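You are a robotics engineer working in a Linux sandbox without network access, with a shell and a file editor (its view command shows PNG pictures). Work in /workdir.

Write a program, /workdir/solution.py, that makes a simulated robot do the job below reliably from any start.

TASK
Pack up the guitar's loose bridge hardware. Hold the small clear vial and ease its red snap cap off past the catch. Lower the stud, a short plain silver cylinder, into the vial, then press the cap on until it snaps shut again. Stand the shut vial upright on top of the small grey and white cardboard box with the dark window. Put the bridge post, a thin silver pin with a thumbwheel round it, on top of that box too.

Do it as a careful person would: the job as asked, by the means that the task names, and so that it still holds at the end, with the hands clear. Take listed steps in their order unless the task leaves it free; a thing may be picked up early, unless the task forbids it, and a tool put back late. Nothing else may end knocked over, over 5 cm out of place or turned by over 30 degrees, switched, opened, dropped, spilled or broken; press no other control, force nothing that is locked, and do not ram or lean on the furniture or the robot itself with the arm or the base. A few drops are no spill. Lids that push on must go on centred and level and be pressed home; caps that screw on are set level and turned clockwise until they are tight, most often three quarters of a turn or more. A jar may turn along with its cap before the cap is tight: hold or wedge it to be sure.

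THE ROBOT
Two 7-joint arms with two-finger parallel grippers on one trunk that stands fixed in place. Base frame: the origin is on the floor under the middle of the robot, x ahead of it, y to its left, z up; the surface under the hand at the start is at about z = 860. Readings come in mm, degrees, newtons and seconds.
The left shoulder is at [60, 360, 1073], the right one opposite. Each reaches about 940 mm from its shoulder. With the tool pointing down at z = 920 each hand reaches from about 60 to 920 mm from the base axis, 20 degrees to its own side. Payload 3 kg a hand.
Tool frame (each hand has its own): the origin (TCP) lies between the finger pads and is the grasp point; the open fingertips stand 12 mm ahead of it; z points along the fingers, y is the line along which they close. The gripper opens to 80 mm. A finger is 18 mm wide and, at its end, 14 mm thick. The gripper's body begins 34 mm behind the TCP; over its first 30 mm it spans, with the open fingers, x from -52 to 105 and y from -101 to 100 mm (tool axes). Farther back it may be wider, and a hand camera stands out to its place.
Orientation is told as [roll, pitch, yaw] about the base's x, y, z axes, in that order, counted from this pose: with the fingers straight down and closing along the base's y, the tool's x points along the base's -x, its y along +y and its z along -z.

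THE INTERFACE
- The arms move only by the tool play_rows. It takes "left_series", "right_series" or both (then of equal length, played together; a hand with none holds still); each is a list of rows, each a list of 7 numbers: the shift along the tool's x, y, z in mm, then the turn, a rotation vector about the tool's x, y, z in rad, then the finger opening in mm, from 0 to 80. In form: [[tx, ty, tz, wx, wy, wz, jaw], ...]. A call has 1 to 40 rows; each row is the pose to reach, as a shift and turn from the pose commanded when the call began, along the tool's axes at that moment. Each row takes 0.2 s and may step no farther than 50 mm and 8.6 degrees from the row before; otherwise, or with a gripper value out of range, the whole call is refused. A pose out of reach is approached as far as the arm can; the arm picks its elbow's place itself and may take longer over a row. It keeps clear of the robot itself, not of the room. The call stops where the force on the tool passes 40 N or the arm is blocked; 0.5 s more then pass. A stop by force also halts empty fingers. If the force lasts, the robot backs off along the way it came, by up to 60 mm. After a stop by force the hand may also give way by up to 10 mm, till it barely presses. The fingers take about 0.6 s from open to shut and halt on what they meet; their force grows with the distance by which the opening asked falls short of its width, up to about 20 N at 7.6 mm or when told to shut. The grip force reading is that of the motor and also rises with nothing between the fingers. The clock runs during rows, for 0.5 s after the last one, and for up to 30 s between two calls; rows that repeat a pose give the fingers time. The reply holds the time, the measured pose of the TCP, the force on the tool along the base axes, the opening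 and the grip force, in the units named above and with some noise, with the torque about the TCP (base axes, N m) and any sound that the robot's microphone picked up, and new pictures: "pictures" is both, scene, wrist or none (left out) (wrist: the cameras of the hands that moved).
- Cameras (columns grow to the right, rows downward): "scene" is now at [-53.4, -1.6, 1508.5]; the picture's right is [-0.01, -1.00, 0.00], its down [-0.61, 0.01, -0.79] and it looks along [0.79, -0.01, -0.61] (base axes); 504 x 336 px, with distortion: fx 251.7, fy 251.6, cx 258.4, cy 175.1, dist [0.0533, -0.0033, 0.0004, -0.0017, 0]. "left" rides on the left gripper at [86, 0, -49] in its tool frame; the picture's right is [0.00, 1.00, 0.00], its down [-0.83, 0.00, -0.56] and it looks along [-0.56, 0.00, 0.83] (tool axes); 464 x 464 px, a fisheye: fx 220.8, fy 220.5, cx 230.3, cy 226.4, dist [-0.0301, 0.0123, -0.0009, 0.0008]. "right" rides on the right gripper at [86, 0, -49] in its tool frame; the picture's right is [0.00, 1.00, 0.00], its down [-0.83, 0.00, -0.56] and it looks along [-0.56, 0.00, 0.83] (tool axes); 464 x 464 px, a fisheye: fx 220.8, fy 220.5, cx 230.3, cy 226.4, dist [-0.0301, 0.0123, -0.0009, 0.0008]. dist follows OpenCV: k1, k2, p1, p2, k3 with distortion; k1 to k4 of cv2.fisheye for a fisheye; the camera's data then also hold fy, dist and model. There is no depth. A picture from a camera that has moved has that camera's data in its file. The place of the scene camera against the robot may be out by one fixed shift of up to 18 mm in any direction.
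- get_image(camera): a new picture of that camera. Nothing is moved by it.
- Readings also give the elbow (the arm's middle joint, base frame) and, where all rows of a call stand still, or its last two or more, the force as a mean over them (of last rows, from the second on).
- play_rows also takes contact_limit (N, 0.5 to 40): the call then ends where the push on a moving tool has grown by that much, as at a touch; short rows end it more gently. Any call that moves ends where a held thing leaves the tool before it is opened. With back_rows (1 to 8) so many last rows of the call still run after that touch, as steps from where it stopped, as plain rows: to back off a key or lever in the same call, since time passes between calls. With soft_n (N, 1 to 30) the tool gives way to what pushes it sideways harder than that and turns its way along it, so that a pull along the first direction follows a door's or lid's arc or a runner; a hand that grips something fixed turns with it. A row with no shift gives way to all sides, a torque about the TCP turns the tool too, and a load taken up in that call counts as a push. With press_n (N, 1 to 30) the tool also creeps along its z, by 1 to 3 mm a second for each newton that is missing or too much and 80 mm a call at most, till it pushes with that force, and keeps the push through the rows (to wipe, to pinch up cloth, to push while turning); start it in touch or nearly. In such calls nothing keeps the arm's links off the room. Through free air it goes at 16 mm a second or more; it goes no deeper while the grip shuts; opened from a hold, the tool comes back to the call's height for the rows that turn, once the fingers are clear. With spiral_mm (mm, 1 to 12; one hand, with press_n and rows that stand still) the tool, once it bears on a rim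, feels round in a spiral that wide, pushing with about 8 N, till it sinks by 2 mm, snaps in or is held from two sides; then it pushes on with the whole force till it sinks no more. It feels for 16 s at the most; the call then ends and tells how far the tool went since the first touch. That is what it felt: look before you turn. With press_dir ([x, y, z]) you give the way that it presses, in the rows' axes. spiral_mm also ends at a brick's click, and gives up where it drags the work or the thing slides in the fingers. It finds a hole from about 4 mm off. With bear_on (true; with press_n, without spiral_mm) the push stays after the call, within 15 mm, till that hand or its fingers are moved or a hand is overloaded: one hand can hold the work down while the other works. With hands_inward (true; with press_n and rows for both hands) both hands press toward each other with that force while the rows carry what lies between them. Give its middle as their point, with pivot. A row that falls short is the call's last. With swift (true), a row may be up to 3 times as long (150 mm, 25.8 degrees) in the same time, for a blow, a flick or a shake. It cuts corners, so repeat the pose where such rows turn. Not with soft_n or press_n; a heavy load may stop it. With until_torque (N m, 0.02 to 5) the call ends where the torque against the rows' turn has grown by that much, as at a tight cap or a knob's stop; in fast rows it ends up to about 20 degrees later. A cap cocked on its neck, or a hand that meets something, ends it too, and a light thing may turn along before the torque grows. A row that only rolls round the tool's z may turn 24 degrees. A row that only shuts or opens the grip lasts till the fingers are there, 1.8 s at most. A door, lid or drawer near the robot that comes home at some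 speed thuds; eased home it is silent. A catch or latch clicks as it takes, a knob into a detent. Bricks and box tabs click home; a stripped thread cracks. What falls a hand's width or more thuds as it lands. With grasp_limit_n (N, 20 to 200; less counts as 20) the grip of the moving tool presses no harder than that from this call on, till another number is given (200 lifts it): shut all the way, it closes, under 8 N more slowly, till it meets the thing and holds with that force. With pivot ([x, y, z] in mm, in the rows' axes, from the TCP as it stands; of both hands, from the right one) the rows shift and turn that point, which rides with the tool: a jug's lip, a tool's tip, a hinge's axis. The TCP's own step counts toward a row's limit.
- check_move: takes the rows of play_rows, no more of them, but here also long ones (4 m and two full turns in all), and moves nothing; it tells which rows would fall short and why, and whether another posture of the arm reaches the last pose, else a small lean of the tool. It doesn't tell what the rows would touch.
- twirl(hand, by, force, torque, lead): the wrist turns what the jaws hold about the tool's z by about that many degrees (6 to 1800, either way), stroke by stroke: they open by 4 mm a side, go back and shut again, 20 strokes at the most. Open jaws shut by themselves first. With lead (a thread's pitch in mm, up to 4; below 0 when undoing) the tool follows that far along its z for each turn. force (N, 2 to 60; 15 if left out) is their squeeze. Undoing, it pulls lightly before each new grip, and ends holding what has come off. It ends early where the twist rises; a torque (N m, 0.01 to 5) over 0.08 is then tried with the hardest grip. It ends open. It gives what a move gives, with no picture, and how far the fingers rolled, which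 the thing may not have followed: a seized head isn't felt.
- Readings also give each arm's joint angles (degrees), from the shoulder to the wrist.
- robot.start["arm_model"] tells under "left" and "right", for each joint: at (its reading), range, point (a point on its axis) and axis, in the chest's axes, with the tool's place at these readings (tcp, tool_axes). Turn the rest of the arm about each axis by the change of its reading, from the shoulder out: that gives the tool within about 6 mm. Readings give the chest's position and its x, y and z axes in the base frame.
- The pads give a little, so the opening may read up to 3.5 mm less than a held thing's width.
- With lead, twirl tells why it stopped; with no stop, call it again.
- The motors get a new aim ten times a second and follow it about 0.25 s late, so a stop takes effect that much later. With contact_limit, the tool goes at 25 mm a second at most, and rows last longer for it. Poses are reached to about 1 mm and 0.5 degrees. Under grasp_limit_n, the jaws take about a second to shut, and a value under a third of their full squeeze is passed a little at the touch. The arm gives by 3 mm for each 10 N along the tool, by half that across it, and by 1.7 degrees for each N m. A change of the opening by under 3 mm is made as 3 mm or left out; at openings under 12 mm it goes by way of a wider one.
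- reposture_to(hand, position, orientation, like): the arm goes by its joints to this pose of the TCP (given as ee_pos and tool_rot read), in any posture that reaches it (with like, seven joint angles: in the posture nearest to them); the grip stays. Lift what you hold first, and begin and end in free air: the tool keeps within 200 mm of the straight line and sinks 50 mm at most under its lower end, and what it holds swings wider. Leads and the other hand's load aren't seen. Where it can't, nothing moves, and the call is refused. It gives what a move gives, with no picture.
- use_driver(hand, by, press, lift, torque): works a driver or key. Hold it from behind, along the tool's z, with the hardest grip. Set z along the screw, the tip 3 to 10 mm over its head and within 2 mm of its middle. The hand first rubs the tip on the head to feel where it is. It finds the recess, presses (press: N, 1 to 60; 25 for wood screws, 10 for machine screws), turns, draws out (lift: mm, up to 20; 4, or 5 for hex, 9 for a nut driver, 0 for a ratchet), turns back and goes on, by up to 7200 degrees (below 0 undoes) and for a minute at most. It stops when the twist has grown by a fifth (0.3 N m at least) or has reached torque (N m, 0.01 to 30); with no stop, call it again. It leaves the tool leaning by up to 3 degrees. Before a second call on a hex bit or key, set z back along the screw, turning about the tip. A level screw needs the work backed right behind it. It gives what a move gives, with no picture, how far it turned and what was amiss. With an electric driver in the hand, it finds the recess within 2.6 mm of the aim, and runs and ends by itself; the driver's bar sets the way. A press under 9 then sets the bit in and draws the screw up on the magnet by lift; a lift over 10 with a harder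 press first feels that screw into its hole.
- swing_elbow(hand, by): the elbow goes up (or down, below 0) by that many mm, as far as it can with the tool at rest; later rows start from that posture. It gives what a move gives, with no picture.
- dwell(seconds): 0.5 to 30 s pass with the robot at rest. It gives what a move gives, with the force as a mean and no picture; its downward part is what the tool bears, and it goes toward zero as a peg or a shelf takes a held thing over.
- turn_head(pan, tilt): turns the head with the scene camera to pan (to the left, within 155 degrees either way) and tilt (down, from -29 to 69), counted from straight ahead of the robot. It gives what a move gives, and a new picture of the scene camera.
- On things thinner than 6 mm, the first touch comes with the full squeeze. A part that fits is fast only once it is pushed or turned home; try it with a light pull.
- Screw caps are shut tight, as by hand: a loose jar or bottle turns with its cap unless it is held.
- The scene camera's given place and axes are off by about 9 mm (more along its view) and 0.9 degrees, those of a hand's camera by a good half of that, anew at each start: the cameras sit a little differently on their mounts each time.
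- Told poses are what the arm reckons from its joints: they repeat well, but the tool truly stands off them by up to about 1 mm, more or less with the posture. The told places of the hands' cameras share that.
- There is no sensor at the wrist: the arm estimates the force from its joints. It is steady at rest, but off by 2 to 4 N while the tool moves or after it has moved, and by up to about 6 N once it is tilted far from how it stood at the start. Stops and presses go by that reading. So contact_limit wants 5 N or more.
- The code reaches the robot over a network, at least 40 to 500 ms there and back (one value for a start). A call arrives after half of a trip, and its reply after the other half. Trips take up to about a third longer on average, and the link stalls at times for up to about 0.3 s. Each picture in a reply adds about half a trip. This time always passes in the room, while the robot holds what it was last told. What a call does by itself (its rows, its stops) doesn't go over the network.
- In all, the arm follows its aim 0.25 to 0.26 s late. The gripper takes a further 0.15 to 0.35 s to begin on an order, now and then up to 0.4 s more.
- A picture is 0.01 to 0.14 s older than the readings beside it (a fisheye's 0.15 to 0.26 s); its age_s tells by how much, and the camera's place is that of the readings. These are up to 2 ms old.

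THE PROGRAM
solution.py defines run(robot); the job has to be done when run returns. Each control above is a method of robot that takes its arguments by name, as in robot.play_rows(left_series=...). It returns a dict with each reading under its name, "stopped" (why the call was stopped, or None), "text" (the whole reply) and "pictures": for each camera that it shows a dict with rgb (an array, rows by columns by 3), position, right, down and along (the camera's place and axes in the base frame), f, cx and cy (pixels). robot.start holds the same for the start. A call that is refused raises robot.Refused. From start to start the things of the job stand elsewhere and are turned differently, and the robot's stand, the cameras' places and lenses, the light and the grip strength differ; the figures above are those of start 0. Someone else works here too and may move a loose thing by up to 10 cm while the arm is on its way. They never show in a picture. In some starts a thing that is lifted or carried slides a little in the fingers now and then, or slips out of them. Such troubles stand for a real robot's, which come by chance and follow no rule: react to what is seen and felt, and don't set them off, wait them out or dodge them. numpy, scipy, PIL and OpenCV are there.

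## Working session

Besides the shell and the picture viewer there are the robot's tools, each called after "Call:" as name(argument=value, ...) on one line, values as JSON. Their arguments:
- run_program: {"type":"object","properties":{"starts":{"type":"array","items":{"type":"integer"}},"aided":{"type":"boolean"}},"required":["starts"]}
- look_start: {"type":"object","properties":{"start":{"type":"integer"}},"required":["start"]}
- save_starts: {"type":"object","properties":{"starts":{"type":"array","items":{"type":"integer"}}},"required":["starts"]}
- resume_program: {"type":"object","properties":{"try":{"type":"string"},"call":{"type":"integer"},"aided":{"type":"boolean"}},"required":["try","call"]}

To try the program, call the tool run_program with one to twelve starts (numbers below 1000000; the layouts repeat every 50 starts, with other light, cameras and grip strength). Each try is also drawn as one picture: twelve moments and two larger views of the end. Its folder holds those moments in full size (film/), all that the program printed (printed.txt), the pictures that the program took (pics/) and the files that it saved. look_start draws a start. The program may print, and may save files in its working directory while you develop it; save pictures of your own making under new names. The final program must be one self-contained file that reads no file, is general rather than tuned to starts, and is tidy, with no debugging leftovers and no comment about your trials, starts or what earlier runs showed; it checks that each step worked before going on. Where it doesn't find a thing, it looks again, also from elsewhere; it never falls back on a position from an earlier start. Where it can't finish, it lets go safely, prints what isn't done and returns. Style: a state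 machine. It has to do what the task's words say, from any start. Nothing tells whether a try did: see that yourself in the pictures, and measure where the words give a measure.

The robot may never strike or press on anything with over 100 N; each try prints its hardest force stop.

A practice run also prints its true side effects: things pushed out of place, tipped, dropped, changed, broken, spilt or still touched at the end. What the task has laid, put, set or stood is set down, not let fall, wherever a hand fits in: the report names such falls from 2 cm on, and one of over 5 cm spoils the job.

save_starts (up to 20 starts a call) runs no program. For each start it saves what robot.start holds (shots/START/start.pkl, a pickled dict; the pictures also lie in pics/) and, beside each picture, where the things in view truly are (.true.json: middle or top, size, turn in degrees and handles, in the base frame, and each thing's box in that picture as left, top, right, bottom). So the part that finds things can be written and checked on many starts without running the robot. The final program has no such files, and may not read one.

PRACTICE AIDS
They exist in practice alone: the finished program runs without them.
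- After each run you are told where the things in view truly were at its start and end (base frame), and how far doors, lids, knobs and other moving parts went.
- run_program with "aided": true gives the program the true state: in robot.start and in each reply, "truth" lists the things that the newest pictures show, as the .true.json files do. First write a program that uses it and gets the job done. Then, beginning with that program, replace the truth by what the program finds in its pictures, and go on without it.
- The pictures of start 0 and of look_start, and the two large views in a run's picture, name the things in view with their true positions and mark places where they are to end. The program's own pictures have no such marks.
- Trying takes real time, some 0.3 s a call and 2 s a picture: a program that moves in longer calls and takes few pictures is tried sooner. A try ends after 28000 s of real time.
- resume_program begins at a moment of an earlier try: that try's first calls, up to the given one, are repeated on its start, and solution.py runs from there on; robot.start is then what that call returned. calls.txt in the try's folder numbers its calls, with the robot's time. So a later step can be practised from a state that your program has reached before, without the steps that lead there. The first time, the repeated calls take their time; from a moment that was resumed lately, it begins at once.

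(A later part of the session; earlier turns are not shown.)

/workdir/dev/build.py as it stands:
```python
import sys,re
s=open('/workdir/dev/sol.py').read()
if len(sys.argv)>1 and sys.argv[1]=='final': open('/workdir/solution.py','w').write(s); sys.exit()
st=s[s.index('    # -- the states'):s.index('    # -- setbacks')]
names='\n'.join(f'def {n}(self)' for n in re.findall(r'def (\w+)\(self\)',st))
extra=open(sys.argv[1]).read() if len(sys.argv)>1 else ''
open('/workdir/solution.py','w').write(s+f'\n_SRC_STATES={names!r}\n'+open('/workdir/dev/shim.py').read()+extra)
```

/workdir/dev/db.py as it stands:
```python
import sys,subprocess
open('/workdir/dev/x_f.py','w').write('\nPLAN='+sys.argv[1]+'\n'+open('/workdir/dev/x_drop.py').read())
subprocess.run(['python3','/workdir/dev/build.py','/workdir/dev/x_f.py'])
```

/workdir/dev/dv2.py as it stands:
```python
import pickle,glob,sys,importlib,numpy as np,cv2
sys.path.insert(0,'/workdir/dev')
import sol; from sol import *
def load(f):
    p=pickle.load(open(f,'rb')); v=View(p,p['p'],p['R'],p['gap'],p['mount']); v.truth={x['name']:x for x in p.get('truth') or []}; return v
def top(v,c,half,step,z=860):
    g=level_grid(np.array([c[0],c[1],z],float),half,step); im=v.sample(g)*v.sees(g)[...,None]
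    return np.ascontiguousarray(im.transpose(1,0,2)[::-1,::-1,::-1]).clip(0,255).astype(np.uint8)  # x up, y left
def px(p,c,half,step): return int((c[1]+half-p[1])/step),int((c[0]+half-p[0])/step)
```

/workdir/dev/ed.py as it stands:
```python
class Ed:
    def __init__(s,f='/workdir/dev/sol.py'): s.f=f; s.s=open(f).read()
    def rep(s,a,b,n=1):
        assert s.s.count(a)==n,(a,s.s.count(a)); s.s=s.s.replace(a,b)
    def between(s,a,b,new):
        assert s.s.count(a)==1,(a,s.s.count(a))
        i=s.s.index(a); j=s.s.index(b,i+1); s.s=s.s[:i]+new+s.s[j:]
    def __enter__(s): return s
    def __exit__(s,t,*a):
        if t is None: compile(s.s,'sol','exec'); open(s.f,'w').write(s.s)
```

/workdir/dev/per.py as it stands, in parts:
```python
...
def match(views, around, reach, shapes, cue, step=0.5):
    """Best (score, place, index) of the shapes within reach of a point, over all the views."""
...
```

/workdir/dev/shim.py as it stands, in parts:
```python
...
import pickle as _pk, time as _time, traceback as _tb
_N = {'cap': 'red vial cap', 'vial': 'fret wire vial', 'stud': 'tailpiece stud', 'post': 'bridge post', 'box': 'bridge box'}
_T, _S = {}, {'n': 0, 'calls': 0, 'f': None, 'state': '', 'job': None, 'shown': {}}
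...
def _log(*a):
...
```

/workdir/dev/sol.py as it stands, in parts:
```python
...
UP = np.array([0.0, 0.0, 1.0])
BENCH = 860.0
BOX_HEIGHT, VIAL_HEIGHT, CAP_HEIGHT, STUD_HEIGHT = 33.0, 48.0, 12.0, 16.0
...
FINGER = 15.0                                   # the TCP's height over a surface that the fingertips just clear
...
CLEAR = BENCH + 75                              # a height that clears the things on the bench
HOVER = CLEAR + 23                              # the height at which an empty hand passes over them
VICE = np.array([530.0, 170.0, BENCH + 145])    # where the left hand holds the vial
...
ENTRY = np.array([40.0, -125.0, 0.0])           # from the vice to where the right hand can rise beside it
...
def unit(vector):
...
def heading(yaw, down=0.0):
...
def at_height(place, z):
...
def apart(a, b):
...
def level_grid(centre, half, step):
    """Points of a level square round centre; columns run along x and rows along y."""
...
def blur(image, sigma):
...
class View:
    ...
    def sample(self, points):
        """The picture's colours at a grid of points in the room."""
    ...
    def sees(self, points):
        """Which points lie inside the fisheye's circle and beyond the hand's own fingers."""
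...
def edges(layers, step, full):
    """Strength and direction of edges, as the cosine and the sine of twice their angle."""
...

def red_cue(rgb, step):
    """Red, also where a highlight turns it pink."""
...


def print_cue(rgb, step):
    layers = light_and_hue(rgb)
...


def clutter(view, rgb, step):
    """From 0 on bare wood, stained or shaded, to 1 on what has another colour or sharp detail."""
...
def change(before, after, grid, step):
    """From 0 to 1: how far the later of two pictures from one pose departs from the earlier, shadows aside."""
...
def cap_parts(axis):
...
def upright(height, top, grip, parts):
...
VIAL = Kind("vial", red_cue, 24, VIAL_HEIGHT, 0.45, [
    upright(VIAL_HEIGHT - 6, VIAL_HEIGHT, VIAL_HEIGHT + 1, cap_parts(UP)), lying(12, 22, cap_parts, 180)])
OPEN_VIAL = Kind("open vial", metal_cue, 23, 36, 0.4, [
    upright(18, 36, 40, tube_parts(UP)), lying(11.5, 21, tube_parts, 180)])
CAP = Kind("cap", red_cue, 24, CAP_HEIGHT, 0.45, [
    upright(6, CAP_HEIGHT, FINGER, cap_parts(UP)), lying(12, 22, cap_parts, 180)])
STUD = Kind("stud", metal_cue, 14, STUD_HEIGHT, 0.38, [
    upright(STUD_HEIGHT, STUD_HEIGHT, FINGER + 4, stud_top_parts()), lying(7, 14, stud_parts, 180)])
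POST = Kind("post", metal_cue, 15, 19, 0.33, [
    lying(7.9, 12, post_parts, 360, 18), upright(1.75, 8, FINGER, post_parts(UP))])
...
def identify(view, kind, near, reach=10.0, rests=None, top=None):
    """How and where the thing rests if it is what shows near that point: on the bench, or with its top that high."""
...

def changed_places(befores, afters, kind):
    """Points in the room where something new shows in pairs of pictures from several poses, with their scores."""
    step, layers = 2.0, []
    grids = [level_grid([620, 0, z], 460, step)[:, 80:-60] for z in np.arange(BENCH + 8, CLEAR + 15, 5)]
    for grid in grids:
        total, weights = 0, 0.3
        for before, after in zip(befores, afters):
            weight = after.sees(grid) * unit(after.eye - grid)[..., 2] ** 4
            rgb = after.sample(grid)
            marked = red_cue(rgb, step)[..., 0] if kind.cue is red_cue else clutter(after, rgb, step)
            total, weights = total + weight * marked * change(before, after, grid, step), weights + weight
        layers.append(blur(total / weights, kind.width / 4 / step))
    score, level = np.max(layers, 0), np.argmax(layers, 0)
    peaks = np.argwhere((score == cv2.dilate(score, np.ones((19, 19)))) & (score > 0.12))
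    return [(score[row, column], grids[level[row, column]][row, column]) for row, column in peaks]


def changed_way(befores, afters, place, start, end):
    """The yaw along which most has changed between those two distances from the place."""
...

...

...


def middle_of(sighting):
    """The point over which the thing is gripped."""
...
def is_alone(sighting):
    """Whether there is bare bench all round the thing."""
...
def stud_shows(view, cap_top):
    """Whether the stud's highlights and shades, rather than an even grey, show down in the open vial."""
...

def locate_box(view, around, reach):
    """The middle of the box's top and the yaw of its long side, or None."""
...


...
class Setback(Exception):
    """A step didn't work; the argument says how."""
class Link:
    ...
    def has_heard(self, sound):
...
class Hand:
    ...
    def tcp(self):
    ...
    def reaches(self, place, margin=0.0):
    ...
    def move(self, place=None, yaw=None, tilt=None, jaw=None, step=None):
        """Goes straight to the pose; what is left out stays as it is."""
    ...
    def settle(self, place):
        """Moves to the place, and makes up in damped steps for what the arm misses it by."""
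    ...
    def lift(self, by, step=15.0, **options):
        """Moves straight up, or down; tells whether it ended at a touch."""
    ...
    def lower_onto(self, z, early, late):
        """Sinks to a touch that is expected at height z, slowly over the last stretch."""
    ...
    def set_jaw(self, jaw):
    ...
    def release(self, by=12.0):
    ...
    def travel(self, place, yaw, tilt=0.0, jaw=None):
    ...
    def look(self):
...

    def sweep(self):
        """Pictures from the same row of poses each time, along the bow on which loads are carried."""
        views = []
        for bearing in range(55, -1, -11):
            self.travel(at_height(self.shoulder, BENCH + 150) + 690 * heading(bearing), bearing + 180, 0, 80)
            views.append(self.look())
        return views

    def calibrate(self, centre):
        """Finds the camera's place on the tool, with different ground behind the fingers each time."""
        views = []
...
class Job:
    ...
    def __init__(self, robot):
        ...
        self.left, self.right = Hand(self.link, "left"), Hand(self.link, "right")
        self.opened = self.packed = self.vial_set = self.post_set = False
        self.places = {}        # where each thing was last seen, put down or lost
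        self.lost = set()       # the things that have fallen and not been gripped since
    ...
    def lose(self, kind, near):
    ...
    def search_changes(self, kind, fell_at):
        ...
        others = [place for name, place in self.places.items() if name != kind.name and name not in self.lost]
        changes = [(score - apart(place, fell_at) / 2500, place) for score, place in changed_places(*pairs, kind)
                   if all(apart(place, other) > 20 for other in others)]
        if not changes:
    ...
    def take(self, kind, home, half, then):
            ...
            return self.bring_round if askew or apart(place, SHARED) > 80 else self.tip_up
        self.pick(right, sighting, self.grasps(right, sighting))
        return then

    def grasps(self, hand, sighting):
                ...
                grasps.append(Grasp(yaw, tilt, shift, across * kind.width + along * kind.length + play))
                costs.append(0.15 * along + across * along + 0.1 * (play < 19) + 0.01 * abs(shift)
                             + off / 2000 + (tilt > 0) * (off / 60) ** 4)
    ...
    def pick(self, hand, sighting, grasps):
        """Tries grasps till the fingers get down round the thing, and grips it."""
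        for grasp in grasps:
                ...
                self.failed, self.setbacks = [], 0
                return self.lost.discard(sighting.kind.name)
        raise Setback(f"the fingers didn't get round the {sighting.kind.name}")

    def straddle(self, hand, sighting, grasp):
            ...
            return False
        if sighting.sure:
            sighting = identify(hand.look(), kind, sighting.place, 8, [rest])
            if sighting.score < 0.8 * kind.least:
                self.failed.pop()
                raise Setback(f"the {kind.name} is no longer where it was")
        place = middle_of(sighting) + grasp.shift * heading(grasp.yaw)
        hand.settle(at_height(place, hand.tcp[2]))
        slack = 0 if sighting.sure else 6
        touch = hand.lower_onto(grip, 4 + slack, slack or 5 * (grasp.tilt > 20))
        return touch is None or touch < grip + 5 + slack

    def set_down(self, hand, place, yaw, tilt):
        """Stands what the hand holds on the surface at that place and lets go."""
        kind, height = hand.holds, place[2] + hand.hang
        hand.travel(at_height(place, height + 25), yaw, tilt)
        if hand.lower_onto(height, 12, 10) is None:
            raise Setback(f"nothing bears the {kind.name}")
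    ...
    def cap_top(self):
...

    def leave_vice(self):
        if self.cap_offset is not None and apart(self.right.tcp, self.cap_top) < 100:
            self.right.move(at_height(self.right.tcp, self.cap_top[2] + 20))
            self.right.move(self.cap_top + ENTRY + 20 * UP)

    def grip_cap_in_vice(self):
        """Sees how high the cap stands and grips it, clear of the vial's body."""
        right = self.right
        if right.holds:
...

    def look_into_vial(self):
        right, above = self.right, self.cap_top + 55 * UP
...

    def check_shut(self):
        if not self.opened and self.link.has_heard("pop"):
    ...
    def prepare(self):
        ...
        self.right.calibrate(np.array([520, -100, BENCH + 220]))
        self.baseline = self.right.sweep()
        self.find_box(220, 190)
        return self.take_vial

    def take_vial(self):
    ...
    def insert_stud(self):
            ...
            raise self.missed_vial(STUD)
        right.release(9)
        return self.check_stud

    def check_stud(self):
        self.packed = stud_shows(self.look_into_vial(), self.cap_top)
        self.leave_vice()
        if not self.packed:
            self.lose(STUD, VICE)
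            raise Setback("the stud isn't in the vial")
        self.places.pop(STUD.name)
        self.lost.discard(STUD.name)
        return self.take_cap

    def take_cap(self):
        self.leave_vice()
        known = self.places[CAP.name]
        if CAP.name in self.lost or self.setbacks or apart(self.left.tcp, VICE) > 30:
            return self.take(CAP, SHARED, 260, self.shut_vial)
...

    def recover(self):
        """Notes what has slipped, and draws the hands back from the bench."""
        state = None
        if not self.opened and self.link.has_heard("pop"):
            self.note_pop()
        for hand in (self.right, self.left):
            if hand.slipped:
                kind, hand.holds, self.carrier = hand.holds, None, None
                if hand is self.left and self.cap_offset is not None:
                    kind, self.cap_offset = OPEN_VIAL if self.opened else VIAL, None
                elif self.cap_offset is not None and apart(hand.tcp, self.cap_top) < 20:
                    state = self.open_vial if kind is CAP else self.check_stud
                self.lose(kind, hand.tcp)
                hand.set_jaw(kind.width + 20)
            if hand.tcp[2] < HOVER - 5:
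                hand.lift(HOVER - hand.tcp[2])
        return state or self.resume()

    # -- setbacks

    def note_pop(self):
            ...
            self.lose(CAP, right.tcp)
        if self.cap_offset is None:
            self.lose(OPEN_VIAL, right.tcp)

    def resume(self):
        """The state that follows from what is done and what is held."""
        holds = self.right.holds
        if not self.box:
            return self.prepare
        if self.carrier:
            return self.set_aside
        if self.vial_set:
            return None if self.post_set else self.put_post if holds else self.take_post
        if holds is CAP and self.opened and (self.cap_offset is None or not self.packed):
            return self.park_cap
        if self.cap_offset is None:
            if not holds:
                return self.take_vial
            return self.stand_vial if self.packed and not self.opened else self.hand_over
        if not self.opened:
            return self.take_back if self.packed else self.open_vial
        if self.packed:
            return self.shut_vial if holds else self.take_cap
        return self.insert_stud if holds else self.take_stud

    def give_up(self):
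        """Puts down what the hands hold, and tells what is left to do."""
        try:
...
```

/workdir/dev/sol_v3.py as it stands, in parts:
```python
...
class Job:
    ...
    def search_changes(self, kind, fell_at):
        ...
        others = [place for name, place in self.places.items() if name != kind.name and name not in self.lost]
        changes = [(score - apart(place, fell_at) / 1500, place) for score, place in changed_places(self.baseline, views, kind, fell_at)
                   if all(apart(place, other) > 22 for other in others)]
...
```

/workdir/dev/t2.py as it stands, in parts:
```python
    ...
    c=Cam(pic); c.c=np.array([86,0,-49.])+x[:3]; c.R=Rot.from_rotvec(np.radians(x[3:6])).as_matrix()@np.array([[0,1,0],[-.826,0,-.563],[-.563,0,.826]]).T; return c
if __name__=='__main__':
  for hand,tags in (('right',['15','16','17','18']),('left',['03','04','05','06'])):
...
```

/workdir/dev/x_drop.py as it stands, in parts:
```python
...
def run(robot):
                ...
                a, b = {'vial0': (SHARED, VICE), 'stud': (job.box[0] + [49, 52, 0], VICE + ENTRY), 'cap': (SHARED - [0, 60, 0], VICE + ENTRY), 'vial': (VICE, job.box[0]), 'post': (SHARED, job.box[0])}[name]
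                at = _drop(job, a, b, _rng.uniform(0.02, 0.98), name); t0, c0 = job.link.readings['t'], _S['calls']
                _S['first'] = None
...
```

```bash
cd /workdir/dev; python3 - <<'EOF'
from ed import Ed
with Ed() as e:
    e.between('def changed_places','def changed_way','''def changed_places(befores, afters, kind):
    """Points in the room where something new shows in pairs of pictures from several poses, with their scores."""
    step, layers = 2.0, []
    grids = [level_grid([620, 0, z], 460, step)[:, 80:-60] for z in np.arange(BENCH + 8, CLEAR + 10, 5)]
    for grid in grids:
        total, weights = 0, 0.3
        for before, after in zip(befores, afters):
            weight = after.sees(grid) * unit(after.eye - grids[0])[..., 2] ** 3
            rgb = after.sample(grid)
            marked = red_cue(rgb, step)[..., 0] if kind.cue is red_cue else clutter(after, rgb, step)
            total, weights = total + weight * marked * change(before, after, grid, step), weights + weight
        layers.append(blur(total / weights, kind.width / 4 / step) * (1 - (grid[0, 0, 2] - BENCH) / 300))
    score, level = np.max(layers, 0), np.argmax(layers, 0)
    peaks = np.argwhere((score == cv2.dilate(score, np.ones((19, 19)))) & (score > 0.15))
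    return [(score[row, column], grids[level[row, column]][row, column]) for row, column in peaks]


''')
    e.rep('apart(place, fell_at) / 2500','apart(place, fell_at) / 1500')
    e.rep('0.1 * (play < 19)','0.2 * (play < 19)')
    e.between('        if sighting.sure:\n','    def set_down','''        if sighting.sure:
            closer = identify(hand.look(), kind, sighting.place, 8, [rest])
            if closer.score < 0.8 * kind.least:
                self.failed.pop()
                raise Setback(f"the {kind.name} is no longer where it was")
            if from_above or not sighting.view or apart(closer.place, sighting.place) < 3.5:
                sighting = closer       # a slanting look is misled by a thing that stands on a thin sheet
        hand.settle(at_height(middle_of(sighting) + grasp.shift * heading(grasp.yaw), hand.tcp[2]))
        if sighting.sure and grasp.tilt < 20:
            return (hand.lower_onto(grip, 4, 0) or grip) < grip + 5
        touch = hand.lower_onto(grip, 10, 7)
        if touch is None:
            hand.lift(2, 2)
        return (touch or grip) < grip + (5 if sighting.sure else 25)

''')
    e.rep('''            if hand.tcp[2] < HOVER - 5:
                hand.lift(HOVER - hand.tcp[2])
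''','''            elif not hand.holds and hand.jaw == 0:
                hand.release()
            if hand.tcp[2] < HOVER - 5:
                hand.lift(HOVER - hand.tcp[2])
''')
    e.between('    def leave_vice','    def grip_cap_in_vice','''    def leave_vice(self):
        right = self.right
        if self.cap_offset is not None and apart(right.tcp, self.cap_top) < 100:
            height = max(self.cap_top[2] + 20, right.tcp[2])
            right.move(at_height(right.tcp, height))
            right.move(at_height(self.cap_top + ENTRY, height))

''')
    e.between('    def look_into_vial','    def check_shut','')
    e.between('    def check_stud','    def take_cap','''    def check_stud(self):
        right = self.right
        self.go_over_vice(60)
        right.move(self.cap_top + [0, 55, 60])
        self.packed = stud_shows(right.look(), self.cap_top)
        self.leave_vice()
        if not self.packed:
            self.lose(STUD, self.places.get(STUD.name, VICE))
            raise Setback("the stud isn't in the vial")
        self.places.pop(STUD.name, None)
        self.lost.discard(STUD.name)
        return self.take_cap

''')
    e.rep('''        right.release(9)
        return self.check_stud''','''        self.packed, self.places[STUD.name] = None, VICE
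        right.release(9)
        return self.check_stud''')
    e.rep('''        self.opened = self.packed = self.vial_set = self.post_set = False
''','''        self.opened = self.vial_set = self.post_set = False
        self.packed = False     # whether the stud is in the vial; None while that is in doubt
''')
    e.rep('''        if self.packed:
            return self.shut_vial if holds else self.take_cap
''','''        if self.packed is None:
            return self.check_stud
        if self.packed:
            return self.shut_vial if holds else self.take_cap
''')
    e.between('    def recover(self)','    # -- setbacks','''    def recover(self):
        """Notes what has come off or slipped, and draws the hands back from the bench."""
        if not self.opened and self.link.has_heard("pop"):
            self.note_pop()
        for hand in (self.right, self.left):
            if hand.slipped:
                self.note_slip(hand)
            if not hand.holds and hand.jaw == 0:
                hand.release(20)
            if hand.tcp[2] < HOVER - 5:
                hand.lift(HOVER - hand.tcp[2])
        return self.resume()

''')
    e.rep('''        if self.cap_offset is None:
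            self.lose(OPEN_VIAL, right.tcp)

''','''        if self.cap_offset is None:
            self.lose_open_vial(right.tcp)

    def note_slip(self, hand):
        """What slips right over the vial may have landed in it or on it."""
        kind, hand.holds, self.carrier = hand.holds, None, None
        if hand is self.left and self.cap_offset is not None:
            kind, self.cap_offset = OPEN_VIAL if self.opened else VIAL, None
        elif self.cap_offset is not None and apart(hand.tcp, self.cap_top) < 25:
            if kind is CAP:
                self.opened = False
                self.link.sounds.clear()
            else:
                self.packed = None
        if kind is OPEN_VIAL:
            self.lose_open_vial(hand.tcp)
        else:
            self.lose(kind, hand.tcp)

    def lose_open_vial(self, near):
        self.lose(OPEN_VIAL, near)
        if self.packed:
            self.packed, self.places[STUD.name] = None, near
            self.lost.add(STUD.name)

''')
    e.rep('''        self.pick(right, sighting, self.grasps(right, sighting))
        return then
''','''        if self.pick(right, sighting, self.grasps(right, sighting)).shift and kind is not POST:
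            self.carrier, self.turn = right, 0.0
            return self.set_aside
        return then
''')
    e.rep('''                return self.lost.discard(sighting.kind.name)
''','''                self.lost.discard(sighting.kind.name)
                return grasp
''')
    e.rep('"""Tries grasps till the fingers get down round the thing, and grips it."""','"""Tries grasps till the fingers get down round the thing, grips it and returns the grasp."""')
EOF
cat > ev.py <<'EOF'
from dv2 import *
import re,time
N={'stud':'tailpiece stud','post':'bridge post','cap':'red vial cap','vial':'red vial cap'}
K={'stud':STUD,'post':POST,'cap':CAP,'vial':VIAL}
def sweeps(d):
    L=open(d+'/log.txt').read().split('\n'); looks=[]; out=[]; base=None
    for l in L:
        m=re.match(r'  #\d+ look (\S+)',l)
        if m: looks.append(m[1])
        if 'locate_box' in l and base is None: base=looks[6:12]
        if l.startswith('      changed '): out.append(looks[-6:])
    return base,out
if __name__=='__main__':
  for d in sys.argv[1:]:
    base,out=sweeps(d); B=[load(f'{d}/{t}.pkl') for t in base]; last=None
    for sw in out:
        kind=sw[0].split('_')[-1]
        if kind not in N: continue
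        A=[load(f'{d}/{t}.pkl') for t in sw]; T={}
        for v in A: T.update(v.truth)
        if N[kind] not in T: print(sw[0],'no truth'); continue
        c=np.array(T[N[kind]]['centre'])
        if last is not None and apart(c,last)<6: continue
        last=c; oth=[T[n]['centre'] for k,n in N.items() if n in T and n!=N[kind] and k in('cap',)]
        r=sorted(changed_places(B,A,K[kind]),key=lambda q:-q[0]); r=[q for q in r if all(apart(q[1],o)>20 for o in oth)]
        tr=[q for q in r if apart(q[1],c)<14]; fa=[q for q in r if apart(q[1],c)>=14]
        print(d[-7:],sw[0][:3],kind,c.astype(int),int(T[N[kind]]['tilt']),'true',[(round(float(s),2),(p-c).astype(int).tolist()) for s,p in tr[:1]],'false',[(round(float(s),2),p.astype(int).tolist()) for s,p in fa[:1]])
EOF
python3 ev.py ../runs/017_start1?
```

```text
start14 21_ stud [635  15 872] 0 true [(0.62, [3, 1, 11])] false [(0.25, [586, 52, 943])]
start14 29_ stud [696 -12 872] 0 true [(0.55, [2, 0, 6])] false [(0.26, [586, 52, 943])]
start14 39_ stud [705 -18 872] 0 true [(0.45, [3, 0, 11])] false [(0.26, [586, 52, 943])]
start14 49_ stud [673  -1 876] 0 true [(0.67, [3, 1, 7])] false [(0.29, [320, 316, 898])]
start14 59_ stud [749 -51 904] 14 true [(0.56, [1, -1, -11])] false [(0.59, [668, -74, 873])]
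start15 21_ stud [708 -23 872] 0 true [(0.64, [2, 1, 11])] false [(0.41, [524, 78, 933])]
start15 28_ stud [658 -57 872] 0 true [(0.65, [2, 3, 11])] false [(0.42, [516, 70, 923])]
start15 36_ stud [ 775 -170  868] 0 true [(0.36, [1, -2, 15])] false [(0.46, [320, 310, 898])]
start15 46_ stud [766 -52 872] 0 true [(0.61, [2, -2, 11])] false [(0.41, [320, 310, 898])]
start16 21_ stud [732 -40 870] 68 true [(0.38, [-4, 4, 8])] false [(0.4, [524, 74, 933])]
start16 33_ stud [ 781 -198  867] 90 true [(0.69, [-1, 0, 6])] false [(0.37, [528, 80, 938])]
start16 48_ stud [707 -35 872] 0 true [(0.62, [1, 1, 6])] false [(0.36, [320, 296, 898])]
start16 55_ stud [579   7 867] 90 true [(0.67, [3, -1, 6])] false [(0.35, [520, 72, 928])]
start16 68_ stud [631  24 867] 90 true [(0.69, [-1, 2, 1])] false [(0.35, [516, 68, 923])]
start16 80_ stud [ 796 -202  868] 180 true [(0.68, [2, 2, 10])] false [(0.37, [528, 80, 938])]
start16 88_ stud [ 762 -160  868] 0 true [(0.55, [0, 0, 10])] false [(0.33, [528, 78, 938])]
99_take_stud no truth
107_take_stud no truth
```

```bash
cd /workdir/dev; python3 - <<'EOF'
from ed import Ed
with Ed() as e:
    e.between('    def sweep(self)','    def calibrate','''    def sweep(self):
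        """Pictures from the same poses each time, on two bows that cover the ways along which loads are carried."""
        views = []
        for out, bearings in ((690, range(0, 56, 11)), (530, range(55, 24, -15))):
            for bearing in bearings:
                self.travel(at_height(self.shoulder, BENCH + 150) + out * heading(bearing), bearing + 180, 0, 80)
                views.append(self.look())
        return views

''')
    e.rep('''        self.baseline = self.right.sweep()
        self.find_box(220, 190)
''','''        self.find_box(220, 190)
        self.baseline = self.right.sweep()
''')
    e.rep('        if not self.box:\n','        if not self.baseline:\n')
    e.rep('[:, 80:-60]','[:, 90:-60]')
    e.rep('''            marked = red_cue(rgb, step)[..., 0] if kind.cue is red_cue else clutter(after, rgb, step)
''','''            red = redness(rgb)
            marked = red if kind.cue is red_cue else clutter(after, rgb, step) * (1 - red)
''')
    e.between('def red_cue','def print_cue','''def redness(rgb):
    """From 0 to 1: red, also where a highlight turns it pink."""
    return np.tanh(np.maximum(red_excess(rgb) - 0.1, 0) / 0.3)


def red_excess(rgb):
    return (rgb[..., 0] + rgb[..., 2] - 2 * rgb[..., 1]) / (rgb[..., 0] + 15)


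def red_cue(rgb, step):
    return np.dstack([redness(rgb), *edges(red_excess(rgb), step, 0.2)])


''')
    e.rep('''if all(apart(place, other) > 20 for other in others)]''','''if all(apart(place, other) > 20 + (place[2] - BENCH) / 3 for other in others)]''')
with Ed('/workdir/dev/x_drop.py') as e:
    e.rep('''                at = _drop(job, a, b, _rng.uniform(0.02, 0.98), name); t0, c0''','''                try: at = _drop(job, a, b, _rng.uniform(0.02, 0.98), name)
                except Setback: at = job.right.tcp; _log('FAULT natural', at)
                t0, c0''')
with Ed('/workdir/dev/ev.py') as e:
    e.rep("if 'locate_box' in l and base is None: base=looks[6:12]","if 'STATE take_vial' in l and base is None: base=looks[-9:]")
    e.rep("looks[-6:]","looks[-9:]")
EOF
python3 db.py "(1,{'stud':1,'cap':4,'vial':5,'post':5})"
```

```text
(no output)
```

Call:
run_program(starts=[17,18,19], aided=true)

```text
start 17: the program ran to its end; ended at 907 s after 543 calls; force stops 0; side effects: fret vial is still touched; fret vial/cap is still touched; picture: runs/018_start17/film.png
truly, at the start (base frame, mm): fret wire vial middle [500.0, 100.0, 878.0], turned -90.0 degrees; tailpiece stud middle [797.0, -210.0, 868.0], turned -90.0 degrees; bridge box middle [748.0, -262.0, 876.0], turned -68.0 degrees; bridge post middle [460.0, 171.0, 867.0], turned -49.0 degrees; red vial cap middle [500.0, 100.0, 902.0], turned -90.0 degrees; unfinished guitar body middle [548.0, -340.0, 899.0], turned -95.0 degrees; body routing template middle [471.0, -238.0, 868.0], turned -90.0 degrees; green pencil middle [609.0, -467.0, 925.0], turned 121.0 degrees; caliper slider middle [684.0, 11.0, 867.0], slid to -0.0 (shut 0.0, open 110.0); maple headstock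 veneer middle [695.0, 380.0, 861.0], turned -93.0 degrees; vernier caliper middle [662.0, -42.0, 866.0], turned -106.0 degrees; cavity cover template middle [645.0, -50.0, 862.0], turned -90.0 degrees; black humbucker pickup middle [820.0, 220.0, 869.0], turned -69.0 degrees; box flap middle [723.0, -203.0, 877.0], turned to -0.0 degrees (shut 0.0, open 150.0); drill chuck key middle [732.0, -350.0, 869.0], turned -180.0 degrees; small yellow screwdriver middle [743.0, -366.0, 866.0], turned 43.0 degrees
truly, at the end (base frame, mm): fret wire vial middle [480.0, 90.0, 883.0], turned 108.0 degrees; tailpiece stud middle [480.0, 91.0, 877.0], turned 30.0 degrees; bridge box middle [748.0, -262.0, 876.0], turned -68.0 degrees; bridge post middle [460.0, 171.0, 867.0], turned -49.0 degrees; red vial cap middle [480.0, 90.0, 908.0], turned 16.0 degrees; cavity cover template middle [645.0, -50.0, 862.0], turned -90.0 degrees; caliper slider middle [684.0, 11.0, 867.0], slid to -0.0 (shut 0.0, open 110.0); vernier caliper middle [662.0, -42.0, 866.0], turned -106.0 degrees; test box level knob middle [752.0, -78.0, 903.0], turned to -0.0 degrees (shut 0.0, open 270.0); pickup test box middle [739.0, -103.0, 880.0], turned -122.0 degrees; body routing template middle [471.0, -238.0, 868.0], turned -90.0 degrees; slotted rosewood fingerboard middle [675.0, 750.0, 863.0], turned -89.0 degrees; middle bench drawer middle [553.0, 400.0, 731.0], slid to 0.0 (shut 0.0, open 340.0); maple headstock veneer middle [695.0, 380.0, 861.0], turned -93.0 degrees; black humbucker pickup middle [820.0, 220.0, 869.0], turned -69.0 degrees; box flap middle [723.0, -203.0, 877.0], turned to -0.0 degrees (shut 0.0, open 150.0)
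truly, parts that move: caliper slider slides from 0 (shut) to 110 (open) mm: -0 at the start, -0 to -0 on the way, -0 at the end; box flap turns from 0 (shut) to 150 (open) degrees: -0 at the start, -0 to -0 on the way, -0 at the end; middle bench drawer slides from 0 (shut) to 340 (open) mm: 0 at the start, 0 to 0 on the way, 0 at the end; test box toggle switch turns from 32 (shut) to -32 (open) degrees: 32 at the start, 32 to 32 on the way, 32 at the end; test box level knob turns from 0 (shut) to 270 (open) degrees: 0 at the start, 0 to 0 on the way, -0 at the end
vial FAIL #473 from [645.  25.] -> ([621.0, 57.0, 902.0], 0) 136s ['set_aside:nothing bears the vial', 'set_aside:nothing bears the vial', 'set_aside:nothing bears the vial']

start 18: the program ran to its end; ended at 723 s after 463 calls; force stops 0; side effects: fret vial is still touched; fret vial/cap is still touched; picture: runs/018_start18/film.png
truly, at the start (base frame, mm): fret wire vial middle [500.0, 100.0, 878.0], turned -90.0 degrees; tailpiece stud middle [797.0, -210.0, 868.0], turned -90.0 degrees; bridge box middle [748.0, -262.0, 876.0], turned -68.0 degrees; bridge post middle [573.0, 106.0, 867.0], turned 31.0 degrees; unfinished guitar body middle [548.0, -340.0, 899.0], turned -95.0 degrees; green pencil middle [609.0, -467.0, 925.0], turned 121.0 degrees; red vial cap middle [500.0, 100.0, 902.0], turned -90.0 degrees; body routing template middle [471.0, -238.0, 868.0], turned -90.0 degrees; drill chuck key middle [732.0, -350.0, 869.0], turned -180.0 degrees; caliper slider middle [684.0, 11.0, 867.0], slid to -0.0 (shut 0.0, open 110.0); small yellow screwdriver middle [743.0, -366.0, 866.0], turned 43.0 degrees; box flap middle [723.0, -203.0, 877.0], turned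 to -0.0 degrees (shut 0.0, open 150.0); amber screwdriver middle [764.0, -370.0, 868.0], turned 53.0 degrees; vernier caliper middle [662.0, -42.0, 866.0], turned -106.0 degrees; cavity cover template middle [645.0, -50.0, 862.0], turned -90.0 degrees; black centre punch middle [757.0, -423.0, 865.0], turned -123.0 degrees
truly, at the end (base frame, mm): fret wire vial middle [481.0, 92.0, 885.0], turned 7.0 degrees; tailpiece stud middle [480.0, 93.0, 878.0], turned -155.0 degrees; bridge box middle [748.0, -262.0, 876.0], turned -68.0 degrees; bridge post middle [573.0, 106.0, 867.0], turned 31.0 degrees; red vial cap middle [481.0, 92.0, 909.0], turned 10.0 degrees; cavity cover template middle [645.0, -50.0, 862.0], turned -90.0 degrees; caliper slider middle [684.0, 11.0, 867.0], slid to -0.0 (shut 0.0, open 110.0); vernier caliper middle [662.0, -42.0, 866.0], turned -106.0 degrees; ceiling spotlight switch middle [348.0, 93.0, 610.0], turned to 28.0 degrees (shut -28.0, open 28.0); test box level knob middle [752.0, -78.0, 903.0], turned to -0.0 degrees (shut 0.0, open 270.0); pickup test box middle [739.0, -103.0, 880.0], turned -122.0 degrees; body routing template middle [471.0, -238.0, 868.0], turned -90.0 degrees; slotted rosewood fingerboard middle [675.0, 750.0, 863.0], turned -89.0 degrees; middle bench drawer middle [553.0, 400.0, 731.0], slid to 0.0 (shut 0.0, open 340.0); maple headstock veneer middle [695.0, 380.0, 861.0], turned -93.0 degrees; black humbucker pickup middle [820.0, 220.0, 869.0], turned -69.0 degrees
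truly, parts that move: caliper slider slides from 0 (shut) to 110 (open) mm: -0 at the start, -0 to -0 on the way, -0 at the end; box flap turns from 0 (shut) to 150 (open) degrees: -0 at the start, -0 to -0 on the way, 0 at the end; middle bench drawer slides from 0 (shut) to 340 (open) mm: 0 at the start, 0 to 0 on the way, 0 at the end; test box toggle switch turns from 32 (shut) to -32 (open) degrees: 32 at the start, 32 to 32 on the way, 32 at the end; test box level knob turns from 0 (shut) to 270 (open) degrees: 0 at the start, 0 to 0 on the way, -0 at the end; ceiling spotlight switch turns from -28 (shut) to 28 (open) degrees: 28 at the start, 28 to 28 on the way, 28 at the end
vial FAIL #391 from [ 748. -246.] -> ([738.0, -211.0, 935.0], 0) 134s ['set_aside:nothing bears the vial', 'set_aside:nothing bears the vial', 'set_aside:nothing bears the vial']

start 19: the program ran to its end; ended at 131 s after 87 calls; force stops 5, the hardest at 56 N; side effects: fret vial/cap is still touched; picture: runs/018_start19/film.png
truly, at the start (base frame, mm): fret wire vial middle [550.0, 150.0, 878.0], turned -90.0 degrees; tailpiece stud middle [847.0, -160.0, 868.0], turned -90.0 degrees; bridge box middle [798.0, -212.0, 876.0], turned -68.0 degrees; bridge post middle [672.0, 339.0, 867.0], turned -43.0 degrees; red vial cap middle [550.0, 150.0, 902.0], turned -90.0 degrees; unfinished guitar body middle [598.0, -290.0, 899.0], turned -95.0 degrees; body routing template middle [521.0, -188.0, 868.0], turned -90.0 degrees; green pencil middle [659.0, -417.0, 925.0], turned 121.0 degrees; caliper slider middle [734.0, 61.0, 867.0], slid to -0.0 (shut 0.0, open 110.0); box flap middle [773.0, -153.0, 877.0], turned to -0.0 degrees (shut 0.0,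 open 150.0); cavity cover template middle [695.0, 0.0, 862.0], turned -90.0 degrees; vernier caliper middle [712.0, 8.0, 866.0], turned -106.0 degrees; drill chuck key middle [782.0, -300.0, 869.0], turned -180.0 degrees; small yellow screwdriver middle [793.0, -316.0, 866.0], turned 43.0 degrees; maple headstock veneer middle [745.0, 430.0, 861.0], turned -93.0 degrees; amber screwdriver middle [814.0, -320.0, 868.0], turned 53.0 degrees
truly, at the end (base frame, mm): fret wire vial middle [481.0, 91.0, 878.0], turned 90.0 degrees; bridge box middle [798.0, -212.0, 876.0], turned -68.0 degrees; bridge post middle [672.0, 339.0, 867.0], turned -43.0 degrees; red vial cap middle [529.0, 179.0, 978.0], turned 157.0 degrees; caliper slider middle [734.0, 61.0, 867.0], slid to -0.0 (shut 0.0, open 110.0); cavity cover template middle [695.0, 0.0, 862.0], turned -90.0 degrees; vernier caliper middle [712.0, 8.0, 866.0], turned -106.0 degrees; maple headstock veneer middle [745.0, 430.0, 861.0], turned -93.0 degrees; pickup test box middle [789.0, -53.0, 880.0], turned -122.0 degrees; middle bench drawer middle [603.0, 450.0, 731.0], slid to 0.0 (shut 0.0, open 340.0); black humbucker pickup middle [870.0, 270.0, 869.0], turned -69.0 degrees; body routing template middle [521.0, -188.0, 868.0], turned -90.0 degrees; cream humbucker pickup middle [945.0, 270.0, 869.0], turned -103.0 degrees; glue brush middle [850.0, 471.0, 867.0], turned -77.0 degrees
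truly, parts that move: caliper slider slides from 0 (shut) to 110 (open) mm: -0 at the start, -0 to -0 on the way, -0 at the end; box flap turns from 0 (shut) to 150 (open) degrees: -0 at the start, -0 to -0 on the way, -0 at the end; middle bench drawer slides from 0 (shut) to 340 (open) mm: 0 at the start, 0 to 0 on the way, 0 at the end; test box level knob turns from 0 (shut) to 270 (open) degrees: 0 at the start, 0 to 0 on the way, 0 at the end; test box toggle switch turns from 32 (shut) to -32 (open) degrees: 32 at the start, 32 to 32 on the way, 32 at the end; right bench drawer slides from 0 (shut) to 340 (open) mm: 62 at the start, 62 to 62 on the way, 62 at the end; notebook cover turns from 0 (shut) to 175 (open) degrees: -0 at the start, -0 to -0 on the way, -0 at the end; bench lamp switch turns from -28 (shut) to 28 (open) degrees: 28 at the start, 28 to 28 on the way, 28 at the end
FAIL before stud ["hand_over:the left fingers didn't get round ", 'park_cap:the right hand was stopped: stoppe', 'park_cap:the right hand was stopped: stoppe', 'park_cap:the right hand was stopped: stoppe', 'park_cap:the right hand was stopped: stoppe', 'park_cap:the right hand was stopped: stoppe']
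```

```bash
cd /workdir/dev; grep -h RESULT ../runs/018*/log.txt | cut -c1-130; awk '/STATE hand_over/{p=1} p' ../runs/018_start19/log.txt | head -22 | sed -E 's/ +/ /g'| cut -c1-130; echo; grep -B14 -m1 "STATE hand_over" ../runs/018_start19/log.txt | sed -E 's/ +/ /g'| cut -c1-130 | tail -9; echo; awk '/#473 /{p=1} p' ../runs/018_start17/log.txt | grep -A16 -m1 changed | sed -E 's/ +/ /g'| cut -c1-150
```

```text
RESULT stud ok #89 from [749. -56.] -> ([870.0, -278.0, 867.0], 90) 117s []
RESULT cap ok #313 from [549.  60.] -> ([517.0, 44.0, 866.0], 0) 49s []
RESULT cap ok #349 from [586.  24.] -> ([561.0, 54.0, 866.0], 0) 45s []
RESULT cap ok #387 from [576.  36.] -> ([554.0, 63.0, 866.0], 0) 42s []
RESULT cap ok #422 from [578.  73.] -> ([547.0, 59.0, 866.0], 0) 42s []
RESULT vial FAIL #473 from [645.  25.] -> ([621.0, 57.0, 902.0], 0) 136s ['set_aside:nothing bears the vial', 'set_aside:nothing b
RESULT stud ok #88 from [748. -52.] -> ([807.0, -112.0, 867.0], 90) 171s []
RESULT cap ok #228 from [548.  61.] -> ([521.0, 52.0, 866.0], 0) 46s []
RESULT cap ok #265 from [553.  62.] -> ([515.0, 47.0, 866.0], 0) 40s []
RESULT cap ok #301 from [580.  32.] -> ([554.0, 66.0, 866.0], 0) 39s []
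RESULT cap ok #337 from [553.  63.] -> ([496.0, 55.0, 866.0], 0) 40s []
RESULT vial FAIL #391 from [ 748. -246.] -> ([738.0, -211.0, 935.0], 0) 134s ['set_aside:nothing bears the vial', 'set_aside:nothi
STATE hand_over
 #69 t105 r n7 [483.1 90.8 984.8] [ 0. 0. -0.1] F [-1. -0.1 -1. ] gap 23.6 J7 57.8 
 #70 t108 r n14 [530.6 170. 983.4] [-0.4 -0.2 89.8] F [-0.2 -0.9 -0.3] gap 23.6 J7 -23.7 
 #71 t113 l n20 [ 530.7 400.7 1054.3] [ 9.8 -90. -99.5] F [-3.1 5.5 -0.7] gap 50.5 J7 -146.3 
 #72 t115 r n6 [ 529.8 170.5 1040.1] [ 0.2 0. 90.3] F [-0.3 -1. 0.1] gap 22.9 J7 -25.6 
 #73 t116 l n6 [ 528.9 229.8 1004.9] [-42.6 -90. -47.5] F [-3.6 5.1 -0.7] gap 50.5 J7 -148.9 
 #74 t118 l n5 [ 530.2 170. 1005.2] [-39. -90. -51.1] F [-3.1 5.5 -0.9] gap 50.5 J7 -147.9 
 #75 t120 l n3 [ 530.2 170. 1005.1] [-37.5 -89.9 -52.6] F [-3. 5.5 -0.9] gap 22.6 J7 -147.9 
 #76 t121 l n3 [ 530.2 170. 1005.1] [-37.4 -89.9 -52.7] F [-3. 5.6 -1. ] gap 0.0 J7 -147.9 
 #77 t123 l n3 [ 530.2 170. 1005.1] [-38.2 -89.9 -51.9] F [-3.1 5.5 -1. ] gap 50.3 J7 -147.9 
SETBACK the left fingers didn't get round the vial
STATE recover
STATE park_cap
 #78 look 22_park_cap right cap([530.0, 169.0, 1034.0], 156.0, 0) vial([481.0, 91.0, 878.0], 90.0, 0)
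 free_spot [540. 44. 860.]
 #79 t125 r n8 [ 529.3 173.9 1014.9] [ 0.9 -0.8 90.4] F [ 0. -0.4 4. ] gap 22.8 J7 -25.5 stops so far: 1, the hardest at 51 N | st
SETBACK the right hand was stopped: stopped in row 5 (left hand): the force on the tool passed its limit at 51 N (the readings are
STATE recover
STATE park_cap
 #80 look 23_park_cap right cap([529.0, 172.0, 1008.0], 156.0, 1)
 free_spot [544. 44. 860.]
 #81 t126 r n6 [ 529.5 176.3 1001.7] [-0.1 -1.7 90.5] F [0. 0. 3.7] gap 22.8 J7 -25.1 stops so far: 2, the hardest at 51 N | stopp

 ident vial upright [483.5 91. 902. ] 0.72 err [1.5 0. ] yaw 0 dyaw -90
 #63 t95 r n2 [484. 91.4 943.8] [0. 0. 0.] F [-1.2 -0.3 -0.3] gap 43.0 J7 59.5 
 #64 t96 r n2 [483.4 91. 944.3] [0. 0. 0.] F [-0.9 -0.7 -0.8] gap 43.0 J7 59.5 
 #65 t98 r n7 [483.6 91.3 913.4] [0. 0. 0.] F [ 0. -0.7 -0.7] gap 43.0 J7 60.9 cl 
 #66 t100 r n5 [483.6 91.1 908. ] [ 0. 0. -0.1] F [-0.8 -1.1 0.1] gap 43.0 J7 61.2 cl 
 straddle vial upright sure [ 0. 0. 0. 43.] True [483.6 91.1 908. ]
 #67 t101 r n3 [483.5 91.1 908.1] [0. 0. 0.] F [-0.6 -0.8 -0.2] gap 24.2 J7 61.8 
 #68 t103 r n3 [483.5 91.1 908.2] [0. 0. 0.] F [-0.6 -0.8 0.1] gap 23.6 J7 61.8 heard: pop
STATE hand_over

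 changed [(0.54, [620, 62, 898])]
 #494 t802 r n6 [556.5 32.9 982.9] [ 0.1 -0.1 -154.9] F [-0.9 0.1 -1.2] gap 79.8 J7 -155.2 
 #495 look 133_take_vial right 
 ident vial upright [622.1 58.7 902. ] 0.77 err [1.1 1.7] yaw 0 dyaw -112
 ident vial upright [620.7 57.7 892. ] 0.52 err [-0.3 0.7] yaw 0 dyaw -112
 changed_way 95
 found upright [620.7 57.7 892. ] 275 0.52 UNSURE err [-0.3 0.7] yaw 275 dyaw 163
STATE bring_round
 #496 t803 r n3 [620.7 57. 957.2] [ -0.1 0. -155. ] F [-0.1 0.4 -0.4] gap 42.8 J7 -155.5 
 #497 t805 r n5 [620.6 57.8 934.7] [ -0.1 0.2 -155. ] F [-0.9 -0.5 -0.8] gap 42.8 J7 -154.8 cl 
 #498 t806 r n6 [621.1 57.5 909.1] [ -0.1 0.2 -155. ] F [ 1.5 -0.9 0.1] gap 42.8 J7 -154.2 cl 
 #499 t811 r n18 [621.1 57.5 891.5] [ -0.1 0.2 -155. ] F [-0.2 -0.3 -1. ] gap 42.8 J7 -153.8 cl 
 #500 t812 r n1 [621.1 57.6 894.2] [ -0.1 0.2 -155. ] F [-0.4 -0.7 -2.1] gap 42.8 J7 -153.8 
 straddle vial upright UNSURE [205.1 0. 0. 43. ] True [621.1 57.6 894.2]
 #501 t813 r n3 [621.1 57.6 894. ] [ -0.1 0.2 -155. ] F [-0.2 -0.5 -2.1] gap 24.1 J7 -153.8 
 #502 t815 r n3 [621.1 57.6 894. ] [ -0.1 0.2 -155. ] F [-0.2 -0.7 -2. ] gap 23.7 J7 -153.8 
STATE set_aside
```

```bash
cd /workdir/dev; awk '/STATE take_vial/{p=1} p' ../runs/018_start19/log.txt | awk '/STATE hand_over/{exit} 1' | grep -vE "spots|^    #.* n[0-9]+ .*gap (4|8|7)[0-9].*J7 [-0-9.]+ +$" | sed -E 's/ +/ /g'| cut -c1-140 | head -42
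```

```text
STATE take_vial
 #35 look 16_take_vial right 
 ident vial upright [548.8 150. 902. ] 0.71 err [-1.2 0. ] yaw 0 dyaw 90
 #38 look 17_take_vial left 
 ident vial upright [548.5 149.5 902. ] 0.78 err [-1.5 -0.5] yaw 0 dyaw 90
STATE bring_round
 #40 t51 l n3 [548.4 150.3 944.5] [-0.2 -0.2 0. ] F [ 0.2 -0.8 1.3] gap 43.0 J7 24.3 cl 
 #41 look 18_bring_round left 
 ident vial upright [549.5 149.5 902. ] 0.76 err [-0.5 -0.5] yaw 0 dyaw 90
 #44 t55 l n7 [549.4 149.5 913.1] [-0.2 -0.1 0. ] F [ 0.2 -2. 1.5] gap 43.0 J7 25.0 cl 
 #45 t57 l n5 [549.6 149.5 909. ] [-0.2 -0.2 0. ] F [-0.1 -1.1 0.7] gap 43.0 J7 25.1 cl 
 straddle vial upright sure [-0. 0. 0. 43.] True [549.6 149.5 909. ]
 #46 t58 l n3 [549.6 149.5 909.1] [-0.2 -0.2 0. ] F [-0.1 -1. 0.7] gap 24.1 J7 25.1 
 #47 t60 l n3 [549.7 149.4 909. ] [-0.2 -0.2 0. ] F [-0.1 -0.9 1. ] gap 23.5 J7 25.1 
STATE set_aside
 #48 t62 l n7 [549.9 150. 983.3] [0.2 0.3 0. ] F [-0.2 -0.6 -1.2] gap 23.5 J7 23.9 
 #49 t68 l n27 [419.8 89.4 983.9] [ 0.3 0. -179.9] F [ 0.3 -0.3 -0.7] gap 23.5 J7 -145.2 
 #50 look 19_set_aside left cap([421.0, 90.0, 977.0], 90.0, 1) vial([421.0, 89.0, 953.0], 90.0, 1)
 free_spot [480. 90. 860.]
 #51 t70 l n6 [480.4 90.8 984.3] [ -0.2 0. -179.8] F [-0.9 0.2 -0.6] gap 23.5 J7 -147.3 
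 #52 t73 l n13 [480.1 89.9 921. ] [ -0.1 0. 179.7] F [-0.2 -0.7 0.3] gap 23.5 J7 -146.5 cl 
 #53 t77 l n22 [480.5 89.5 909.4] [ -0.1 0. 179.7] F [-0.2 -0.5 0.8] gap 23.5 J7 -146.1 cl stopped in row 15 (left hand): the force on the t
 #54 t78 l n1 [480.3 90.3 910.5] [ -0.2 0. 179.7] F [0. 0. 0.] gap 23.5 J7 -146.2 
 #55 t79 l n3 [480.2 90.2 910.6] [ -0.2 0. 179.7] F [0. 0. 0.1] gap 35.5 J7 -146.2 
 #56 t80 l n4 [480. 90.7 959.7] [ -0.2 0. 179.7] F [-0.4 -0.5 -0.2] gap 35.5 J7 -147.3 
STATE take_vial
 #57 t86 l n27 [ 438.6 600. 1079.5] [-0.1 -0.1 0.1] F [-0.1 -0.4 -0.5] gap 35.5 J7 -30.3 
 #59 look 20_take_vial right cap([482.0, 91.0, 902.0], 90.0, 0) vial([482.0, 91.0, 878.0], 90.0, 0)
 ident vial upright [481.5 90. 902. ] 0.77 err [-0.5 -1. ] yaw 0 dyaw -90
 #61 t94 r n3 [481.3 89.7 944.4] [0. 0. 0.] F [-1.1 -0.4 0.9] gap 43.0 J7 59.5 cl 
 #62 look 21_take_vial right 
 ident vial upright [483.5 91. 902. ] 0.72 err [1.5 0. ] yaw 0 dyaw -90
 #65 t98 r n7 [483.6 91.3 913.4] [0. 0. 0.] F [ 0. -0.7 -0.7] gap 43.0 J7 60.9 cl 
 #66 t100 r n5 [483.6 91.1 908. ] [ 0. 0. -0.1] F [-0.8 -1.1 0.1] gap 43.0 J7 61.2 cl 
 straddle vial upright sure [ 0. 0. 0. 43.] True [483.6 91.1 908. ]
 #67 t101 r n3 [483.5 91.1 908.1] [0. 0. 0.] F [-0.6 -0.8 -0.2] gap 24.2 J7 61.8 
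 #68 t103 r n3 [483.5 91.1 908.2] [0. 0. 0.] F [-0.6 -0.8 0.1] gap 23.6 J7 61.8 heard: pop
```

```bash
cd /workdir/dev; python3 - <<'EOF'
from ed import Ed
with Ed() as e:
    e.rep('''        if kind.width > 20:
            self.set_jaw(kind.width - 2)
''','')
    e.rep('upright(VIAL_HEIGHT - 6, VIAL_HEIGHT, VIAL_HEIGHT + 1, cap_parts(UP))','upright(VIAL_HEIGHT - 6, VIAL_HEIGHT, VIAL_HEIGHT - CAP_HEIGHT + FINGER, cap_parts(UP))')
    e.rep('at_height(self.cap_top, top + 1)','at_height(self.cap_top, top - CAP_HEIGHT + FINGER)')
    e.rep('"""Sees how high the cap stands and grips it, clear of the vial\'s body."""','"""Sees how high the cap stands and grips it with the fingertips clear of the vial\'s shoulder."""')
    e.rep('''not -1 < self.right.tcp[2] - self.cap_top[2] < 4:''','''self.right.tcp[2] > self.cap_top[2] + 6:''')
    e.rep('not self.right.reaches(place, 90)','not self.right.reaches(place, 40)')
    e.between('    def leave_vial_to_right','    def aim_for','''    def leave_vial_to_right(self, kind):
        self.right.holds, self.right.hang, self.cap_offset = kind, kind.rests[0].grip, None
        self.left.release(25)
        self.withdraw_left()

    def withdraw_left(self):
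        self.left.move(self.left.tcp + [0, 130, 0])
        self.left.move(self.left.tcp + [0, 80, 70], 0, 0)

''')
    e.rep('''                hand.lift(HOVER - hand.tcp[2])
        return self.resume()''','''                hand.lift(HOVER - hand.tcp[2])
        if self.cap_offset is None and self.left.tilt < -45:
            self.withdraw_left()
        return self.resume()''')
    e.rep('''        below = right.hang - 14
''','''        below = right.hang - 14
        self.check_shut()
''')
    e.rep('''        if hand.lower_onto(height, 12, 10) is None:
            raise Setback(f"nothing bears the {kind.name}")
        hand.release()''','''        if hand.lower_onto(height, 12, hand.hang - 7) is None:
            raise Setback(f"nothing bears the {kind.name}")
        hand.release()''')
    e.between('        sighting = identify(view, kind, place, 6)\n','    def find_box','''        sighting = identify(view, kind, place, 6)
        on_bench = abs(place[2] - BENCH - sighting.rest.top) < 12
        if on_bench and sighting.score > kind.least and is_alone(sighting):
            return sighting
        rises = range(-4, 17, 4) if kind.cue is red_cue else [0]
        sighting = max((identify(view, kind, place, 4, top=place[2] + rise) for rise in rises), key=lambda s: s.score)
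        if kind is VIAL:
            return sighting._replace(yaw=changed_way(*pairs, sighting.place, 12, 42) + 180)
        if sighting.score < 0.7 * kind.least:
            return sighting._replace(place=at_height(place, sighting.place[2]))
        return sighting

''')
    e.rep('''        if sighting.sure and grasp.tilt < 20:
''','''        if (sighting.sure and grasp.tilt < 20) or rest.grip > 30:
''')
EOF
python3 db.py "(2,{'vial0':2,'vial':6,'post':6})"
```

```text
(no output)
```

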